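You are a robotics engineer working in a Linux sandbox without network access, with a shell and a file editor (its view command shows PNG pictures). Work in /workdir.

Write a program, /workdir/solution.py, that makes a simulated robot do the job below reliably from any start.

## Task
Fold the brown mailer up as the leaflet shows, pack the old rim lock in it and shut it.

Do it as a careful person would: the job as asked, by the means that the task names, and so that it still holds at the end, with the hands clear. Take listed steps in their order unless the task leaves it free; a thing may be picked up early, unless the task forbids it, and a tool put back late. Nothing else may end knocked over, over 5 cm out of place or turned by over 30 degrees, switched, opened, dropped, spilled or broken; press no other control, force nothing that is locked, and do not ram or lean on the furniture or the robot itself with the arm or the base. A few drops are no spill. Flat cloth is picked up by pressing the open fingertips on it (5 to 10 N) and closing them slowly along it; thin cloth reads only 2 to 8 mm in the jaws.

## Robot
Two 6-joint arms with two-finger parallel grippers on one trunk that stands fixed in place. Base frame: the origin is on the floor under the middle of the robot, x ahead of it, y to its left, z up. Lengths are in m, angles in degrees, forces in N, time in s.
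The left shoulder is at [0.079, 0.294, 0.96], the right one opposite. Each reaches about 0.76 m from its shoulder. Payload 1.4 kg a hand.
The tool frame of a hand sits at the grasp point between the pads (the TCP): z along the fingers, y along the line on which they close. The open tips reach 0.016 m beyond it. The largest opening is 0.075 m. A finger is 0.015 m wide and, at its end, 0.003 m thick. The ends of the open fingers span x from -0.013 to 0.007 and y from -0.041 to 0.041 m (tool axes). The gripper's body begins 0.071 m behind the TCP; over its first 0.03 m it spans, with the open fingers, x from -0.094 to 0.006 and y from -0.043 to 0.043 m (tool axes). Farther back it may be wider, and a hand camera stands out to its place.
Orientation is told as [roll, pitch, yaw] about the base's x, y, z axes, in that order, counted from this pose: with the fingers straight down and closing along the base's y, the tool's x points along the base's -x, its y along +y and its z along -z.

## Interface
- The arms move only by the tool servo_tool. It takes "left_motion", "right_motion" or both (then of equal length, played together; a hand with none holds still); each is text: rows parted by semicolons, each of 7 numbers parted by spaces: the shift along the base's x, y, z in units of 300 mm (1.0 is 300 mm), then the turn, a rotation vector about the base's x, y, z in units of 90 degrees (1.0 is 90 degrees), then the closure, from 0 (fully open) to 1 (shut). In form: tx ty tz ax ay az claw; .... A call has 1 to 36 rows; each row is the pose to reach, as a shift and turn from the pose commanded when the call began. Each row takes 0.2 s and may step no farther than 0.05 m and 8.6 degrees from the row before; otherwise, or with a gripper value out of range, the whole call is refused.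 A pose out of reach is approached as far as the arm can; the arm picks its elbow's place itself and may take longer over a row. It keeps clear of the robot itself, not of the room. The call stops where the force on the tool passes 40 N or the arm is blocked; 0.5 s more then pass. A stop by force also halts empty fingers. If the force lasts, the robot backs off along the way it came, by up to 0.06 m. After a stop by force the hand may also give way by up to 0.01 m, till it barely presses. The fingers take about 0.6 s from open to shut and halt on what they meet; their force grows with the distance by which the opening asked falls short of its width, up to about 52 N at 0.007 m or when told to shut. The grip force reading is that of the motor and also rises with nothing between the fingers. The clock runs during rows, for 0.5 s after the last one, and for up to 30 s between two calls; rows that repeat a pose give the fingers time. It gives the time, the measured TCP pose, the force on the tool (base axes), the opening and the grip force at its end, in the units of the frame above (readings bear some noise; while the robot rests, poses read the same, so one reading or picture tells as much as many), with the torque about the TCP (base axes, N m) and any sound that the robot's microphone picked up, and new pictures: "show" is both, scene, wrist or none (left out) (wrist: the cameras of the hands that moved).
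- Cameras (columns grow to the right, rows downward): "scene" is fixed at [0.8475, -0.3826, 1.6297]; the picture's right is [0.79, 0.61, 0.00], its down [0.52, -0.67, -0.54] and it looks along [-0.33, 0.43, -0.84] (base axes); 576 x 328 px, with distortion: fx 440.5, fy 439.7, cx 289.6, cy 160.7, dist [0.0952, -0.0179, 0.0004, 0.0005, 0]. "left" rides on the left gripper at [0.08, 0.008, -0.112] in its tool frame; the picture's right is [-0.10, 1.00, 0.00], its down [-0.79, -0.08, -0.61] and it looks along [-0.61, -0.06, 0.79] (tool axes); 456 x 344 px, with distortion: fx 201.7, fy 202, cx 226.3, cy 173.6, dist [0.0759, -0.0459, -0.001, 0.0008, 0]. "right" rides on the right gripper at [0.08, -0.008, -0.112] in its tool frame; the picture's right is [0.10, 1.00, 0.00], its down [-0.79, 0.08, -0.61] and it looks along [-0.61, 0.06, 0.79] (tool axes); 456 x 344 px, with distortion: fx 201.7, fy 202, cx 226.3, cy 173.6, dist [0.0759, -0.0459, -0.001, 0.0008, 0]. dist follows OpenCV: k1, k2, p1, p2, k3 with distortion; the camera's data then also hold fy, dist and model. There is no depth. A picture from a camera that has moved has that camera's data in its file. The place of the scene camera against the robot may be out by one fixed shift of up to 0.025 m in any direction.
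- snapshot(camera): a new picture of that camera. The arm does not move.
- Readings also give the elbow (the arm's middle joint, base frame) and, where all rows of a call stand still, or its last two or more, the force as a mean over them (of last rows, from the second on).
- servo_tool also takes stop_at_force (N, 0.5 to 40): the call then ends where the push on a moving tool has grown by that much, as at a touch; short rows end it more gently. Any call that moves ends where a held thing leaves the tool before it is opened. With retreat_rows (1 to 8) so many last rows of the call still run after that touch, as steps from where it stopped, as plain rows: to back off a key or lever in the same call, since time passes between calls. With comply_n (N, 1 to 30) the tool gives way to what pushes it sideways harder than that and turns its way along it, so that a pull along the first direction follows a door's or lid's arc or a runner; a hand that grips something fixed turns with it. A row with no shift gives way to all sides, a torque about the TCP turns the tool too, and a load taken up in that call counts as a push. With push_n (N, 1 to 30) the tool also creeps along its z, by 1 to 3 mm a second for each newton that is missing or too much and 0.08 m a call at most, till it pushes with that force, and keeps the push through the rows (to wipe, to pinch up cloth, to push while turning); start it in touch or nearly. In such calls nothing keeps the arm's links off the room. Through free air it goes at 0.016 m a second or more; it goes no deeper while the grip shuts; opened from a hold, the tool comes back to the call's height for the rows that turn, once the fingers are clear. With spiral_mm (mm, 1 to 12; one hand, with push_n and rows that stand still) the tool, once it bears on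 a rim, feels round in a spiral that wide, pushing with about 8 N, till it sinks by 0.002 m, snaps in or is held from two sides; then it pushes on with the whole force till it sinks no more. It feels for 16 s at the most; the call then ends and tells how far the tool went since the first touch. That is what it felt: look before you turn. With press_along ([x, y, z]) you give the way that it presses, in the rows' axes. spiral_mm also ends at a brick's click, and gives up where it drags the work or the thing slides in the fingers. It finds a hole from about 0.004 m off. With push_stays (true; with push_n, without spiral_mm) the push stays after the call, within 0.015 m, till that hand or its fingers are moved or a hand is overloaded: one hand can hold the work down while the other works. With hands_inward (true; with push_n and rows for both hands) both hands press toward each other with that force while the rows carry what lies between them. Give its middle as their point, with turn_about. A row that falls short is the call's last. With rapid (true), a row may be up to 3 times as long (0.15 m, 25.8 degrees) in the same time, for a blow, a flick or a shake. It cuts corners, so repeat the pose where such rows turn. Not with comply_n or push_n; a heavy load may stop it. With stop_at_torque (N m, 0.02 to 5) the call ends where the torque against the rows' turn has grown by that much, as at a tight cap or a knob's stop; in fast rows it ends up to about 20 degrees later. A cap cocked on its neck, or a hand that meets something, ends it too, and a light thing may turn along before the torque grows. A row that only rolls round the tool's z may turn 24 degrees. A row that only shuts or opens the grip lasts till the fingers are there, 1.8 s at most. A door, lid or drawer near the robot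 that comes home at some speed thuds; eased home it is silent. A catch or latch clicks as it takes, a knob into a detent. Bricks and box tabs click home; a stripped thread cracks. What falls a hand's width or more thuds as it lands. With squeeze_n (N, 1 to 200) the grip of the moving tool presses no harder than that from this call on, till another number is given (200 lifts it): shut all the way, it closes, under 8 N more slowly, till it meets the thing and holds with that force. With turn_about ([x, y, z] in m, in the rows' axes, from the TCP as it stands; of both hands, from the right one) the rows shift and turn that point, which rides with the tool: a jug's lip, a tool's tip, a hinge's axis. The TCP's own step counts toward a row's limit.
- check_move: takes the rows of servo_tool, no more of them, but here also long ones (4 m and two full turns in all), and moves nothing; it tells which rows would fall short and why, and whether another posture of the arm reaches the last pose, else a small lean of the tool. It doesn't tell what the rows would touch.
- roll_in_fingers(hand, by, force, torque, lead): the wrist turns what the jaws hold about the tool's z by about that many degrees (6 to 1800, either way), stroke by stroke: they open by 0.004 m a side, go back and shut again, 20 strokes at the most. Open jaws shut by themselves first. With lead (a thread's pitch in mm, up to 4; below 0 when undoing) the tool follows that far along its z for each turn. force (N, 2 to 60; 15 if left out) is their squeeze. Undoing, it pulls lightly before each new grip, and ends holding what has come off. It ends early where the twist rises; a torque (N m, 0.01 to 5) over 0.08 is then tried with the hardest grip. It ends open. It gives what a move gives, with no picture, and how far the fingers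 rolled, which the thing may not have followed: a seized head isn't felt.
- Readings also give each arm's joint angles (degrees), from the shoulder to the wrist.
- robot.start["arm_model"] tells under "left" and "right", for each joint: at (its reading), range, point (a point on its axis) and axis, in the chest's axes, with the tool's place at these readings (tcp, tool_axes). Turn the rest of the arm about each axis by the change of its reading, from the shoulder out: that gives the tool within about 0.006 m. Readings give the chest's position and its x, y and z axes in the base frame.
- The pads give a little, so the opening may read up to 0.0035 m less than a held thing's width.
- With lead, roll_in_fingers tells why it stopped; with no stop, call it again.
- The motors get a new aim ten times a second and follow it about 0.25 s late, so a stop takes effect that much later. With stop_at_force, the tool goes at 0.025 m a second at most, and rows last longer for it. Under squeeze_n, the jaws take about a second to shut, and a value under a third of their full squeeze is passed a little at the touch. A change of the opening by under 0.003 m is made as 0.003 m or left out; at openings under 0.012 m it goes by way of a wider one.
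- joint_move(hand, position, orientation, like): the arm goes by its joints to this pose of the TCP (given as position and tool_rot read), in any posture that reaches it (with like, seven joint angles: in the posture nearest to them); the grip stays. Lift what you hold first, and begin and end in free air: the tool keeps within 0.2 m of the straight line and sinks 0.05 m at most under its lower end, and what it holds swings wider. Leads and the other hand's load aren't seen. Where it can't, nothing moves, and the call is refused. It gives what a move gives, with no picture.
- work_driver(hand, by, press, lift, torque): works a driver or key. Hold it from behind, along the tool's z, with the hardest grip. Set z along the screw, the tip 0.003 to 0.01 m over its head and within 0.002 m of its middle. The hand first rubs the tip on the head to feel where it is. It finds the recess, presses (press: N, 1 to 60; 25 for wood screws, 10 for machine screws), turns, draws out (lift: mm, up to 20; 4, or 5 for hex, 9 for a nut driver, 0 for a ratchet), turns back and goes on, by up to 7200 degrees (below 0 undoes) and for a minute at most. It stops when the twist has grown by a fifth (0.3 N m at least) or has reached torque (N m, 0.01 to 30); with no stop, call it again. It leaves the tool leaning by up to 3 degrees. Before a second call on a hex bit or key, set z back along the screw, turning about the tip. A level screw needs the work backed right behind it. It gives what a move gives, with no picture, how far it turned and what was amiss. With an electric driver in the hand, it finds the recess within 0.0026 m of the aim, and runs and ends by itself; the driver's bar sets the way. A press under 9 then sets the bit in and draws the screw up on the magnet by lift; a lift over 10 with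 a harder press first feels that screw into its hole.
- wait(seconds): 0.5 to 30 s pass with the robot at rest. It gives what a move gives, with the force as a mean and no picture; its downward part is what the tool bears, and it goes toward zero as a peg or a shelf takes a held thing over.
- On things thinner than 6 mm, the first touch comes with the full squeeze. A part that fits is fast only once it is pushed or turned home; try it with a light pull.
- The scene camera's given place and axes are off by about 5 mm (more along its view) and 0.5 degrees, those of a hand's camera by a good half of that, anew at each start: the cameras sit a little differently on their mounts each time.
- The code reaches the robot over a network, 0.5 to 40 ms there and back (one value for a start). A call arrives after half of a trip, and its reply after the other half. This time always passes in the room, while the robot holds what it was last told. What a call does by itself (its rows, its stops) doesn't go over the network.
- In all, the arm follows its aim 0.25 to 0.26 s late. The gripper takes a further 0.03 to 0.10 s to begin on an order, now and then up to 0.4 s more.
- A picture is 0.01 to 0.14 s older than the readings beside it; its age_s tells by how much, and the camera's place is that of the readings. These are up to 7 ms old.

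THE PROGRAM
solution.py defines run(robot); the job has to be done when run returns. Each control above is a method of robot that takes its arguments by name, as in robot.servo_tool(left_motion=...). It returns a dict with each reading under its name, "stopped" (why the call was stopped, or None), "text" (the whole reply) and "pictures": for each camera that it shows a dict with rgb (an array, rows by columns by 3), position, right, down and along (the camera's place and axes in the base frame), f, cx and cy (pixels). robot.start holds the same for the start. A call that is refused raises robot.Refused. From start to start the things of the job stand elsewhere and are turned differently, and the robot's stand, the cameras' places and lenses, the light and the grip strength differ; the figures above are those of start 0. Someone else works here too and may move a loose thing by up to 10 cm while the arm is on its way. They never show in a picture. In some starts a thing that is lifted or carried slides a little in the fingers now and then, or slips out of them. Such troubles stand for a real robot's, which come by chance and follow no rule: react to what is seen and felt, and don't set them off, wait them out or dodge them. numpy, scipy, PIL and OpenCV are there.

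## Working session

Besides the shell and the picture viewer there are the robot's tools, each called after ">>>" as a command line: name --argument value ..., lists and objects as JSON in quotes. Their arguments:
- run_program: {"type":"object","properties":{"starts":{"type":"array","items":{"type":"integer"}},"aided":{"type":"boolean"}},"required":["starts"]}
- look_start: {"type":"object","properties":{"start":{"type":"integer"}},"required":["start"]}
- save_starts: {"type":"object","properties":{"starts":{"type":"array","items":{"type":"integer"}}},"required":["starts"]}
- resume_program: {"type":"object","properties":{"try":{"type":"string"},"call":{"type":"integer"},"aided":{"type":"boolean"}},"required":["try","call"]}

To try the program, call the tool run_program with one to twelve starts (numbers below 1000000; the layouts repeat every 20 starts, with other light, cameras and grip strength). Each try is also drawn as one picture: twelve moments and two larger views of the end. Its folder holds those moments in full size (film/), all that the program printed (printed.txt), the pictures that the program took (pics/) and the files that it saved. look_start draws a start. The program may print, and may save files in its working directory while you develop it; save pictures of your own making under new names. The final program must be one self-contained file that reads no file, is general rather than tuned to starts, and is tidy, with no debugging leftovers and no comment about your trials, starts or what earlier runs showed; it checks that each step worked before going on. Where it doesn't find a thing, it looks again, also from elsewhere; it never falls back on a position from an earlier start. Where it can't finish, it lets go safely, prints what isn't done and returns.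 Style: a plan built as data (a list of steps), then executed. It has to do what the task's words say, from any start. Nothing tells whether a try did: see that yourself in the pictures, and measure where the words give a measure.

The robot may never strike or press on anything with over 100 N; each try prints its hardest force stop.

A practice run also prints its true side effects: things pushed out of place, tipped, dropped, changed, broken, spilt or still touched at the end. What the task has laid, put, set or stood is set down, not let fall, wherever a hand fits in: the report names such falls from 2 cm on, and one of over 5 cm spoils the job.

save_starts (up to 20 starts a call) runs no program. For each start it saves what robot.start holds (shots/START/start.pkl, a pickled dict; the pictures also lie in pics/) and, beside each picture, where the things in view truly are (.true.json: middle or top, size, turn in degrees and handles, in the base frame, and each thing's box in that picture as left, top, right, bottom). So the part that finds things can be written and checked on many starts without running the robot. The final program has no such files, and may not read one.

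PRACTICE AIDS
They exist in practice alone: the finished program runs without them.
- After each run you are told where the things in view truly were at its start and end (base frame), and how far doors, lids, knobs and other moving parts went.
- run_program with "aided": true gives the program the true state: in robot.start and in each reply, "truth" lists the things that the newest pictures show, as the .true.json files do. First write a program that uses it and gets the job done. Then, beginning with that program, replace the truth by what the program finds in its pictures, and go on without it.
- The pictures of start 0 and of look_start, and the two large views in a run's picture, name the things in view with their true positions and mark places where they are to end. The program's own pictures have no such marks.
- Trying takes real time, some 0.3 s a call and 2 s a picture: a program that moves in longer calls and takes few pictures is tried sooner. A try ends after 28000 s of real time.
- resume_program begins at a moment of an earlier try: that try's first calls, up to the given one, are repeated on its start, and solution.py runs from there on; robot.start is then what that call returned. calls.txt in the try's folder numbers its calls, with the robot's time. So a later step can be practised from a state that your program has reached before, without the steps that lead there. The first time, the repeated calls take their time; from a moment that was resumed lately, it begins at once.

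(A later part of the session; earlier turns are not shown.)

```bash
cd /workdir && cat src/job.py
```

```text
# ---------------------------------------------------------------- the job

FRICTION, SHUT = 0.4, 83
POLE = Block((0, 0, 0), 0.07, 0.07, 1.0)
HOME = {arm: Way((270, 380 * side, 260), DOWN, gap=OPEN) for arm, side in SIDE.items()}
NEARBY, ANYWHERE = (0.12, 0.12, 85), ((0.5, 0.05, 0), (0.33, 0.55, 85))


def moved(before, now, degrees):
    return math.dist(before[:2], now[:2]) > 0.03 or abs(wrap(before[2] - now[2])) > degrees


class Step:
    """A line of the plan. Steps of one stage may come in any order.

    One hand does one of the `work` options while the other does one of the `hold` options. `leaves` gives the
    angles at which creases should then rest; the step is done once the first of them is seen to reach `least`."""

    def __init__(self, stage, name, play=None, shape=None, work=(), hold=(), least=0, leaves=None):
        self.stage, self.name, self.play, self.shape, self.work, self.hold = stage, name, play, shape, work, hold
        self.least, self.leaves = least, leaves or {}

    def is_done(self, job):
        return job.mailer[next(iter(self.leaves))] >= self.least and not job.repeat.get(self)

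    def rank(self, job, poses):
        return job.planner().rank(self.work, self.hold, poses)


class Survey(Step):
    """The step that finds everything."""

    def is_done(self, job):
        return job.surveyed


class Clear(Step):
    """The step that makes room to work."""

    def is_done(self, job):
        return not job.crowded


class Fetch(Step):
    """The step that drags the lock to where a hand can take it."""

    def is_done(self, job):
        return job.packed or job.lock_reach(job.lock.pose[None])[0] >= ENOUGH

    def rank(self, job, poses):
        return job.planner(lock=False).rank_drag(self.work, job.lock.pose, job.lock_goal(), poses, job.mailer.own_cloud())


class Pack(Step):
    """The step that takes the lock with one of the `hold` options and sets it down with one of the `work` options."""

    def is_done(self, job):
        return job.packed

    def rank(self, job, poses):
        return job.planner(lock=False).rank_transfer(self.hold, job.lock.pose, self.work, poses, job.mailer.own_cloud())


class Kink(Step):
    """The step that folds the tuck flap where the lid can then be shut with one of the `hold` options, and leaves the lid open."""

    def is_done(self, job):
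        return super().is_done(job) and not 13 < job.mailer['lid'] < SHUT

    def rank(self, job, poses):
        best = job.planner().rank(self.work, (), poses)
        best[:, :2] = np.minimum(best[:, :2], job.planner().rank(self.hold, (), poses)[:, :2])
        return best


class Job:
    def __init__(self, robot):
        self.robot, self.arms = robot, Arms(robot)
        self.eyes = Eyes(self.arms)
        self.mailer, self.lock, self.leaflet = Thing(blank()), Thing(LOCK, side=90, top=90), Thing(LEAFLET, face=63)
        self.edge, self.surveyed, self.crowded, self.packed = np.array([1.0, 0, 0]), False, None, False
        self.frame, self.sprung, self.repeat, self.busy = {}, {}, {}, set()

    def planner(self, lock=True):
        blocks = [POLE, Block(self.leaflet.pose, *LEAFLET_SIZE), Block(self.lock.pose, *LOCK_SIZE)]
        return Planner(self.edge, blocks if lock and not self.packed else blocks[:2])

    # looking

    def survey(self):
        """Finds everything, then looks at the flat blank from several sides to learn how the arms are out of true."""
        views = [self.eyes.view(camera) for camera in CAMERAS]
        self.mailer.pose = search(views, 'brown', self.mailer, (0.42, 0.1, 0), (0.26, 0.42, 175), 0.025)[0]
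        self.eyes.fit(views, self.mailer, self.doubt(30), rough=views)
        if max(cover(views, 'brown', self.mailer), default=0) < 0.8:
            raise Trouble('the mailer is not in sight')
        self.map_table(views)
        earlier = {arm: [self.arms.aim[arm].joints(arm)] for arm in SIDE}
        for _ in range(4):
            for arm in SIDE:
                self.perch(arm, unlike=earlier[arm])
                earlier[arm].append(self.arms.aim[arm].joints(arm))
            views += self.look(learn=True)
        for view in views:
            view.stand = view.corrected(self.eyes.errors[CAMERAS.index(view.camera)])
        self.map_table(views[3:])
        self.surveyed = True

    def map_table(self, views):
        self.edge = table_edge(views, self.mailer.pose)
        along = np.degrees(np.arctan2(self.edge[1], self.edge[0])) - 90
        self.leaflet.pose = search(views, 'white', self.leaflet, (*self.mailer.pose[:2] + 0.35 * self.edge[:2], along),
                                   (0.35, 0.35, 45), 0.025, lambda poses: self.planner().inside(poses) > 300,
                                   self.mailer.shown())[0]
        self.spot_lock(views, *ANYWHERE)

    def screens(self):
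        """The faces that may hide the lock."""
        return self.leaflet.shown() + self.mailer.shown()[1:]

    def spot_lock(self, views, centre, spans):
        def on_table(poses):
            return (np.abs(self.planner().inside(poses) - 300) < 290) & (poses[:, 0] > 0.2)
        before, screens = self.lock.pose, self.screens()
        self.lock.pose, score = search(views, 'iron', self.lock, centre, spans, 0.012, on_table, screens)
        if score > 0.18 and max(cover(views, 'iron', self.lock, screens), default=0) > 0.3:
            return True
        self.lock.pose = before
        return False

    def find_lock(self):
        """Looks for the lock where it was, then all over the table and from other places."""
        for spot in (None, self.lock.pose[:2], self.mailer.pose[:2], (0.55, -0.15), (0.55, 0.15), (0.45, 0.4)):
            cameras = CAMERAS
            if spot is not None:
                cameras = 'scene', 'left' if spot[1] > 0 else 'right'
                self.perch(cameras[1], np.array([*spot, TABLE]))
            views = [self.eyes.view(camera) for camera in cameras]
            if self.spot_lock(views, self.lock.pose, NEARBY) or self.spot_lock(views, *ANYWHERE):
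                return
        raise Trouble('the lock is not in sight')

    def doubt(self, shift=10):
        """How far each part of the mailer's state may be off. Creases that are set flat or square count as sure."""
        return np.r_[shift, shift, shift / 2.5, np.where(np.abs((self.mailer.state[3:] + 45) % 90 - 45) < 0.01, 0.001, 5)]

    def middle(self):
        return self.mailer.cloud().mean(0)

    def look(self, watch=(), cameras=CAMERAS, learn=False, spans=(0.12, 0.12, 45)):
        """Brings the mailer's pose, and the angles of the creases to watch, up to date."""
        views, mailer = [self.eyes.view(camera) for camera in cameras], self.mailer
        maps = [(view, view.evidence(self.edge, self.leaflet, self.middle())) for view in views]
        usual, tries = mailer.state.copy(), []
        for pose in (mailer.pose, search(views, 'brown', mailer, mailer.pose, spans, 0.02)[0]):
            mailer.state = usual.copy()
            mailer.pose = pose
            self.eyes.fit(views, mailer, self.doubt(), rough=views if learn else ())
            for name in [*watch] * 2:
                scan(maps, mailer, name, range(0, 30, 3) if name == 'base' else range(-60, 125, 6))
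            tries.append((agreement(maps, mailer) - 1500 * len(tries), mailer.state, [view.play for view in views]))
        _, mailer.state, plays = max(tries, key=lambda entry: entry[0])
        for view, play in zip(views, plays):
            view.play = play
        self.eyes.fit(views, mailer, self.doubt(), rough=views if learn else (), learn=learn)
        if np.median(cover(views, 'brown', mailer) or [1]) < 0.65:
            mailer.state = usual
            raise Trouble('the mailer is not where it was')
        return views

    # moving

    def route(self, arm, end, laden=False):
        """Waypoints through free air to this one, round whatever is in the way, and the least room along them."""
        other, card = self.arms.aim[OTHER[arm]], self.mailer.cloud()
        if laden:
            card = (card + lattice((-35, 35), (-35, 35), (0, 0), count=2)[::2, None]).reshape(-1, 3)
        planner = self.planner(lock=not laden)
        path, least = planner.route(arm, self.arms.aim[arm].joints(arm), end.joints(arm), (other.tcp, other.axes), card)
        return [end.holding(*forward(arm, q)[:2]) for q in path[2:-1:2]] + [end], least

    def travel(self, arm, end, laden=False, first=True):
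        """Takes a hand to a waypoint. If the way is tight, the other hand goes home first, unless it holds on."""
        ways, least = self.route(arm, end, laden)
        if least < 5 and first and OTHER[arm] not in self.busy:
            with contextlib.suppress(Trouble):
                self.travel(OTHER[arm], HOME[OTHER[arm]], first=False)
            ways, least = self.route(arm, end, laden)
        if least < -8:
            raise Trouble(f'no free way for the {arm} hand')
        self.arms.go({arm: ways}, step=45, swing=8, laden=laden)
        self.arms.settle(arm)

    def perch(self, arm, target=None, avoid=(), unlike=()):
        """Takes a hand out of the way, to where its camera sees the mailer or another target."""
        others, target = stack([self.arms.aim[OTHER[arm]], *avoid]), self.middle() if target is None else target
        scene = np.array(self.robot.start['pictures']['scene']['position'])
        q, score = self.planner().perches(arm, target, others, self.mailer.cloud(), scene)
        if len(unlike):
            score += np.linalg.norm((q[:, None] - unlike) * (1, 1, 1, 1, 1.5, 0.7), axis=-1).min(1) / 2
        else:
            score -= np.abs(q - self.arms.aim[arm].joints(arm)).max(1) / 6
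        self.travel(arm, HOME[arm].holding(*forward(arm, q[score.argmax()])[:2]) if len(q) else HOME[arm])

    def make_way(self, arm, ways):
        """Sends the other hand elsewhere if this one would come near it."""
        other = self.arms.aim[OTHER[arm]]
        if not self.busy and arms_apart(*(stack(ways), (other.tcp, other.axes))[::SIDE[arm]]).min() < 55:
            self.perch(OTHER[arm], avoid=ways[::max(len(ways) // 5, 1)] + ways[-1:])

    def approach(self, arm, way):
        """Goes to a waypoint near the mailer, and takes the mailer's pose from there as this hand's frame."""
        before = self.mailer.pose
        self.travel(arm, way.on(before))
        self.look()
        self.frame[arm] = self.mailer.pose
        if moved(before, self.mailer.pose, 12):
            raise Trouble('the mailer has moved')

    def do(self, paths, **options):
        """Runs through waypoints given in each hand's frame. Tells the miss at the last one that insists."""
        return self.arms.track({arm: [way.on(self.frame[arm]) for way in ([ways] if isinstance(ways, Way) else ways)]
                                for arm, ways in paths.items()}, **options)

    def take(self, arm, option, then=()):
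        """Presses on the mailer or pinches a wall of it."""
        above, near, at, firm = option.ways
        self.make_way(arm, [way.on(self.mailer.pose) for way in option.ways] + list(then))
        self.approach(arm, above)
        self.do({arm: near}, step=20)
        if near.gap > at.gap:
            self.do({arm: at.but(gap=near.gap)}, step=10)
            if not 0.8 < self.arms.grip(arm, 0, 40) < 7:
                raise Trouble('the fingers missed the card')
        self.do({arm: [at, firm]}, step=8)
        self.busy.add(arm)
        self.sprung = {name: self.mailer[name] for name in option.keeps}
        self.mailer.bend(option.keeps)

    def release(self, options):
        """Lets go of what these options hold, and takes the hands away."""
        self.arms.go({arm: self.arms.where(arm) for arm in options})
        for arm, option in options.items():
            if option.ways[1].gap:
                self.arms.grip(arm, option.ways[1].gap)
        self.do({arm: option.ways[1::-1] for arm, option in options.items()})
        self.mailer.bend(self.sprung)
        self.sprung, self.busy = {}, set()
        for arm in options:
            self.perch(arm)

    def drag(self, ways, route, load=0.0):
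        """Takes each hand's waypoint along a route of poses, pushing on against the table's friction."""
        paths = {}
        for arm, way in ways.items():
            path, drag = [way.on(pose) for pose in (self.frame[arm], *route)], FRICTION * (load - way.push[2])
            pushes = [way.push + drag * unit(b.at - a.at) for a, b in zip(path, path[1:])]
            paths[arm] = [each.but(push=push) for each, push in zip(path, pushes + pushes[-1:])]
            self.frame[arm] = route[-1]
        self.arms.go(paths, step=15 if drag else 25, lead=0.07)
        for arm in paths if drag else ():
            self.arms.track({arm: [paths[arm][-1].but(insist=3)]}, within=4, lead=0.08)

    def carry(self, options, route, end):
        """Slides the mailer along a route; empty and held by a wall, it is lifted a little."""
        ways = {arm: option.ways[-1] for arm, option in options.items()}
        for arm, option in options.items():
            self.take(arm, option, [ways[arm].on(pose) for pose in route])
        self.drag({arm: way.by(0, 0, 0 if way.push.any() or self.packed else 4) for arm, way in ways.items()},
                  route, LOCK_WEIGHT * self.packed)
        self.mailer.pose = end
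        self.release(options)
        self.look(['base'] if 8 < self.mailer['back'] < 45 else [])

    def let_go(self):
        """Sets down what is carried, opens the hands and draws them clear."""
        self.mailer.bend(self.sprung)
        self.sprung, self.busy = {}, set()
        for arm in SIDE:
            self.arms.relax(arm)
            way, width = self.arms.aim[arm], self.arms.width(arm)
            with contextlib.suppress(Trouble):
                if width - way.gap > 40:
                    way = way.but(at=(*way.at[:2], 6))
                    self.arms.go({arm: way}, step=10, stop_at_force=12)
            with contextlib.suppress(Trouble):
                if way.at[2] < 200:
                    self.arms.go({arm: self.arms.where(arm)})
                    self.arms.grip(arm, min(width + 25 * (width > 0.8), OPEN))
                    back = self.arms.aim[arm].by(*way.axes[:, 2] * -30)
                    self.arms.go({arm: [back, back.by(0, 0, 60)]}, step=15)
        for arm in SIDE:
            with contextlib.suppress(Trouble):
                self.perch(arm, unlike=[self.arms.aim[arm].joints(arm)][self.surveyed:])

    # choosing where to work

    def lock_reach(self, poses):
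        return np.max([self.planner(lock=False).margins(arm, LOCK_GRASPS, poses) for arm in SIDE], (0, 1))

    def lock_goal(self):
        """The nearest place where a hand can take the lock, if possible by a way that is clear of the mailer."""
        pose, (c, s) = self.lock.pose, cs(np.arange(0, 360, 15))
        shifts = np.concatenate([far * np.column_stack([c, s, 0 * c]) for far in np.arange(0.04, 0.3, 0.03)])
        spots = np.insert(np.linspace(pose, pose + shifts, 5)[1:, :, :2], 2, TABLE, -1)
        clear = np.clip(1000 * cKDTree(self.mailer.cloud()).query(spots)[0].min(0) - 75, -5, 0)
        score = np.minimum(self.lock_reach(pose + shifts), 35) + np.minimum(self.planner().inside(spots).min(0) - 70, 0)
        return pose + shifts[np.argmax(score + clear - 100 * np.linalg.norm(shifts, axis=1))]

    def station(self, steps):
        """Slides the mailer till a step of the first stage is within reach. Gives it, its arm and its options."""
        first = [step for step in steps if step.stage == steps[0].stage]
        for carries in range(10):
            rank, step = max(((step.rank(self, self.mailer.pose[None])[0], step) for step in first), key=lambda pair: pair[0][0])
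            if rank[1] >= min(ENOUGH, 14 - 2 * carries):
                side, i, j = rank[2:].astype(int)
                return step, list(SIDE)[side], step.work[i], step.hold[j] if step.hold else None
            self.carry(*self.trip(steps))
        raise Trouble('no place to work within reach')

    def trip(self, steps):
        """The first leg of a trip to where the first of the steps, and many of the next, are within reach."""
        if not self.packed:
            self.spot_lock([self.eyes.view(camera) for camera in CAMERAS], self.lock.pose, NEARBY)
        planner, step, flat = self.planner(), steps[0], self.mailer['front'] < 45
        grasps = SLIDES if flat else HIGH_TOWS if self.packed else TOWS
        poses, cost, first_leg = planner.trips(self.mailer.pose, step.shape, grasps, 90 if flat else 180)
        some = np.flatnonzero(np.isfinite(cost))
        ranks = step.rank(self, poses[some])
        score = 2 * ranks[:, 0] - cost[some] - 3 * planner.toll(poses[some], step.shape)
        going = reached = ranks[:, 1] > ENOUGH
        if not reached.any() and self.crowded is None and not self.packed:
            self.crowded = True
            raise Trouble('the lock may be in the way')
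        if not (ranks[:, 1] > -5).any():
            raise Trouble('no place to work within reach')
        for before, later in zip(steps, steps[1:7]):
            going = reached if later.stage > before.stage else going
            within = going.copy()
            if going.any():
                within[going] = later.rank(self, poses[some[going]])[:, 1] > ENOUGH + 5
            score, reached = score + 12 * within, reached & within
        index, goal = some[score.argmax()], poses[some[score.argmax()]]
        if ranks[score.argmax(), 1] < ENOUGH + 6:
            near = goal + lattice(*[(-500 * size, 500 * size) for size in STEPS], count=5)
            goal = near[np.argmax(2 * step.rank(self, near)[:, 0] - 3 * planner.toll(near, step.shape))]
        return first_leg(index, goal)

    # the steps

    def stroke(self, arm, ways, hold):
        """Runs through the waypoints while the holding hand, if it only presses, leans against their push."""
        firm = hold.ways[-1]
        share = np.array([0.6, 0.6, 0]) * (hold.ways[1].gap == firm.gap)
        return self.do({arm: ways, OTHER[arm]: [firm.but(push=firm.push - share * way.push) for way in ways]}, step=15)

    def fold(self, step, arm, work, hold):
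        self.take(OTHER[arm], hold)
        self.approach(arm, work.ways[0])
        self.do({arm: work.ways[1]}, step=20)
        miss = self.stroke(arm, work.ways[2:], hold)
        if miss > 22:
            raise Trouble('the card did not give way')
        self.repeat[step] = miss > 7 and step not in self.repeat and any(way.stay for way in work.ways)
        self.finish(step, arm, hold)

    def finish(self, step, arm, hold=None, watch=True):
        """Takes the hands away, and sees how the creases have come to rest."""
        self.mailer.bend({name: angle for name, angle in step.leaves.items() if name not in self.sprung})
        self.perch(arm)
        if hold:
            self.release({OTHER[arm]: hold})
        self.mailer.bend(step.leaves)
        self.look(step.leaves if watch else ())

    def roll(self, step, arm, work, hold):
        """Tips the mailer to get under a side flap, rolls the wall over, and presses it home."""
        other, firm, side = OTHER[arm], hold.ways[-1], np.sign(work.ways[0].at[0])
        self.take(other, hold)
        self.approach(arm, work.ways[0])
        if self.mailer[next(iter(step.leaves))] < 30:
            self.do({other: tipped(firm, side)})
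            self.do({arm: work.ways[1:3]}, step=20)
            self.do({other: [tipped(firm, side, 2), firm]}, step=8)
            self.stroke(arm, work.ways[3:-1], hold)
        else:
            wide = work.ways[2].by(0, 0, 25).but(gap=62, finger=-work.ways[-2].finger)
            self.stroke(arm, [wide.by(30 * side, 0, 0), wide.by(-70 * side, 0, 0).but(push=(-3 * side, 0, 0), insist=4),
                              *work.ways[-4:-1]], hold)
        clicks, astride = self.arms.clicks, work.ways[-1].by(0, 0, 4)
        self.do({arm: astride})
        for squeeze in (6, 9, 12):
            self.arms.grip(arm, 0)
            wall, low = self.arms.where(arm).at[:2], astride.by(0, 0, -18).but(push=(0, 0, -3 - 1.2 * squeeze))
            self.do({arm: astride.but(push=0.8 * low.push)}, dwell=3, squeeze_n=squeeze)
            self.do({arm: low}, step=3, dwell=3)
            self.do({arm: [low.slack().but(gap=14), astride.but(gap=18, insist=2)]}, dwell=2, squeeze_n=200)
            if self.arms.clicks > clicks:
                break
        top = astride.on(self.frame[arm]).but(at=(*wall - 3 * unit(wall - 1000 * self.frame[arm][:2]), 51))
        self.arms.go({arm: [top.but(gap=25).by(0, 0, 18), top.by(0, 0, 15)]}, dwell=3)
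        self.arms.go({arm: [top, top.but(push=(0, 0, -10))]}, step=5, dwell=3)
        self.arms.go({arm: [top, top.by(0, 0, 40)]})
        self.finish(step, arm, hold, watch=self.arms.clicks == clicks)

    def lift_lock(self, arm, grasp, then):
        self.reach_lock(arm, grasp.ways, then)
        self.do({arm: grasp.ways}, step=20)
        if abs(self.arms.grip(arm, 0) - 1000 * LOCK_SIZE[1]) > 6:
            raise Trouble('the fingers missed the lock')
        self.do({arm: loaded(grasp.ways[0])}, step=20, laden=True)

    def lower_lock(self, arm, put, pose):
        self.frame[arm] = pose
        self.do({arm: loaded(put.ways[0]).but(insist=3)}, laden=True)
        self.do({arm: [*map(loaded, put.ways[1:]), put.ways[-1].but(gap=0)]}, step=10, laden=True)
        if self.arms.where(arm).at[2] > 22 or self.arms.width(arm) < 45:
            raise Trouble('the lock did not come down where it should')
        self.arms.grip(arm, put.ways[-1].gap)
        self.do({arm: put.ways[0]}, step=20)
        self.lock.pose = pose

    def set_aside(self):
        """Puts the lock down far from where it lies and from the mailer."""
        self.find_lock()
        poses = self.lock.pose + lattice((-240, 240), (-240, 240), (-60000, 60000), count=13)
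        poses = poses[bare([self.eyes.view(camera) for camera in CAMERAS], poses)]
        arm, grasp, pose = self.planner(lock=False).aside(LOCK_GRASPS, self.lock.pose, poses, self.mailer.cloud())
        if arm:
            self.lift_lock(arm, grasp, [way.on(pose) for way in grasp.ways])
            self.travel(arm, loaded(grasp.ways[0]).on(pose), laden=True)
            self.lower_lock(arm, grasp, pose)
            self.find_lock()
            self.perch(arm)
        self.crowded = False

    def pack(self, step, arm, put, grasp):
        """Lifts the lock by its sides and sets it down on the floor of the tray."""
        self.lift_lock(arm, grasp, [way.on(self.mailer.pose) for way in put.ways])
        self.travel(arm, loaded(put.ways[0]).on(self.mailer.pose), laden=True)
        self.look()
        self.lower_lock(arm, put, self.mailer.pose)
        self.check_lock()
        self.perch(arm)
        self.look()

    def in_tray(self):
        u, v, _ = spin(2, -self.mailer.pose[2]) @ (self.lock.state[:3] - self.mailer.state[:3])
        return abs(u) < 45 and abs(v) < 30

    def check_lock(self):
        """Sees whether the lock lies in the tray where it was set down, or else where it is."""
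        views = [self.eyes.view(camera) for camera in CAMERAS]
        if not self.in_tray() or max(cover(views, 'iron', self.lock, self.screens()), default=0) < 0.4:
            self.find_lock()
        self.packed = self.in_tray()

    def reach_lock(self, arm, ways, then=()):
        """Goes to the first waypoint over the lock, and takes the lock's pose from there as this hand's frame."""
        before = self.lock.pose
        self.make_way(arm, [way.on(before) for way in ways] + list(then))
        self.travel(arm, lifted(ways[0], 30).on(before))
        views = [self.eyes.view(camera) for camera in CAMERAS]
        if not self.spot_lock(views, before, NEARBY) or moved(before, self.lock.pose, 25):
            raise Trouble('the lock has moved')
        self.frame[arm] = self.lock.pose = snap(views[CAMERAS.index(arm)], self.lock)

    def fetch(self, step, arm, work, _):
        """Drags the lock a little nearer with a fingertip."""
        leg = LEG * unit(self.lock_goal() - self.lock.pose)
        self.reach_lock(arm, work.ways)
        self.do({arm: work.ways}, step=10)
        self.drag({arm: work.ways[-1]}, [self.lock.pose + leg], LOCK_WEIGHT)
        self.lock.pose = self.lock.pose + leg
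        self.release({arm: work})

    def kink(self, step, arm, work, _):
        """Folds the tuck flap, taking it where it stands if an earlier try has left it bent."""
        lid, tuck = (self.mailer['lid'], self.mailer['tuck']) if self.mailer['lid'] + self.mailer['tuck'] > 15 else (0, 0)
        start = [way.about(on_lid(0, 0, 0, 0), (min(tuck, 70 - lid), 0, 0)).about((0, BACK, 49.5), (lid, 0, 0))
                 for way in work.ways[:2]]
        self.make_way(arm, [way.on(self.mailer.pose) for way in start + work.ways])
        self.approach(arm, start[0])
        self.do({arm: start[1]}, step=15)
        if not 0.8 < self.arms.grip(arm, 0) < 7:
            raise Trouble('the fingers missed the tuck flap')
        self.do({arm: work.ways[3:-2]}, step=10)
        self.arms.grip(arm, work.ways[-2].gap)
        self.do({arm: work.ways[-1]}, step=15)
        self.finish(step, arm)

    def shut(self, step, arm, work, _):
        """Leads the lid home, and checks on the way that it follows."""
        self.make_way(arm, [way.on(self.mailer.pose) for way in work.ways])
        self.approach(arm, work.ways[0])
        for way in work.ways[1:-5]:
            if self.do({arm: way}, step=12) > 10:
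                raise Trouble('the lid did not follow')
        for way in work.ways[-5:]:
            self.do({arm: way}, step=12, dwell=2)
        self.finish(step, arm)

    # the plan

    def pending(self, plan):
        return [step for step in plan if not step.is_done(self)]

    def work_off(self, plan):
        """Does the first step that is not done, again and again, till none is left or one keeps failing."""
        tries = collections.Counter()
        while steps := self.pending(plan):
            tries[steps[0], len(steps)] += 1
            if tries[steps[0], len(steps)] > (9 if isinstance(steps[0], Fetch) else 5):
                return
            try:
                self.attempt(plan, steps, tries[steps[0], len(steps)] > 1)
            except Trouble as trouble:
                print(f'{steps[0].name}: {trouble}')
                self.let_go()

    def attempt(self, plan, steps, again):
        """Does one step, after a new look if it is a second try or the lock's turn."""
        if not steps[0].work:
            return steps[0].play(self)
        if again:
            self.look([name for step in steps if step.stage == steps[0].stage for name in step.leaves], spans=(0.2, 0.2, 80))
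        if not steps[0].leaves:
            self.check_lock()
        if steps := self.pending(plan):
            step, arm, work, hold = self.station(steps)
            step.play(self, step, arm, work, hold)


SLIDES, TOWS, HIGH_TOWS = slides(), tows(15, FRONT - 5), tows(31, FRONT)
NUDGES = [pin(Way((0, 0, 20), hand(toward + camera, lean, toward)), 10, lean / 20) for toward in range(0, 360, 30)
          for camera, lean in ((180, 20), (90, 20), (270, 20), (180, 40), (90, 40), (270, 40), (90, 55), (270, 55))]
SWAYS = list(itertools.product((15, 5, 25, 35, 45), FLIPS))
LOCK_GRASPS = [lock_grasp(flip, sway) for sway, flip in SWAYS]

PLAN = [
    Survey(0, 'find the mailer, the lock and the leaflet', Job.survey),
    Clear(0, 'set the lock aside if it is in the way', Job.set_aside),
    Step(1, 'break the back crease', Job.fold, WHOLE, break_back_crease((40, -40)), press((30, -30), 64, 8, 270, (20, 0, 40)),
         7, {'back': 15, 'base': 0}),
    Step(2, 'raise the front wall', Job.fold, WHOLE, raise_front_wall((40, -40)), press((30, -30), 16, 18, 270, (20, 0, 40)),
         45, {'front': 64, 'base': 8}),
    Step(3, 'raise the back wall', Job.fold, WHOLE, back_wall((30, -30)), press((30, -30), -18, 14, 90, (35,)),
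         65, {'back': 89, 'base': 0, 'lid': -21, 'left back ear': -42, 'right back ear': -42}),
    *(Step(4, f'fold the {half} {end} ear in', Job.fold, WALLED, ear(side), front_grips(side),
           60, {f'{half} {end} ear': 90})
      for end, ear in (('back', back_ear), ('front', front_ear)) for half, side in HALVES.items()),
    *(Step(5, f'roll the {half} side wall over', Job.roll, WALLED, side_wall(side), tipping_grips(side),
           72, dict.fromkeys((f'{half} outer', f'{half} top', f'{half} inner', 'front', 'back'), 90))
      for half, side in HALVES.items()),
    Fetch(6, 'bring the lock within reach', Job.fetch, TRAY, NUDGES),
    Pack(7, 'pack the lock', Job.pack, TRAY, [lock_grasp(flip, sway, (0, 3, 3), 64) for sway, flip in SWAYS], LOCK_GRASPS),
    *(Step(8, f'fold the {half} wing in', Job.fold, TRAY, wing(side), lid_pinch((-25 * side, -45 * side)),
           72, {f'{half} wing': 91, 'lid': -9})
      for half, side in HALVES.items()),
    Kink(9, 'fold the tuck flap', Job.kink, TRAY, kink_tuck(), shut_lid(), 54, {'tuck': 65, 'lid': -16}),
    Step(10, 'shut the lid', Job.shut, TRAY, shut_lid(), (), SHUT, {'lid': 91, 'tuck': 88}),
]


def run(robot):
    job = Job(robot)
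    job.work_off(PLAN)
    undone = [step.name for step in job.pending(PLAN)]
    print('Not done: ' + ', '.join(undone) if undone else 'The lock is packed and the mailer is shut.')
```

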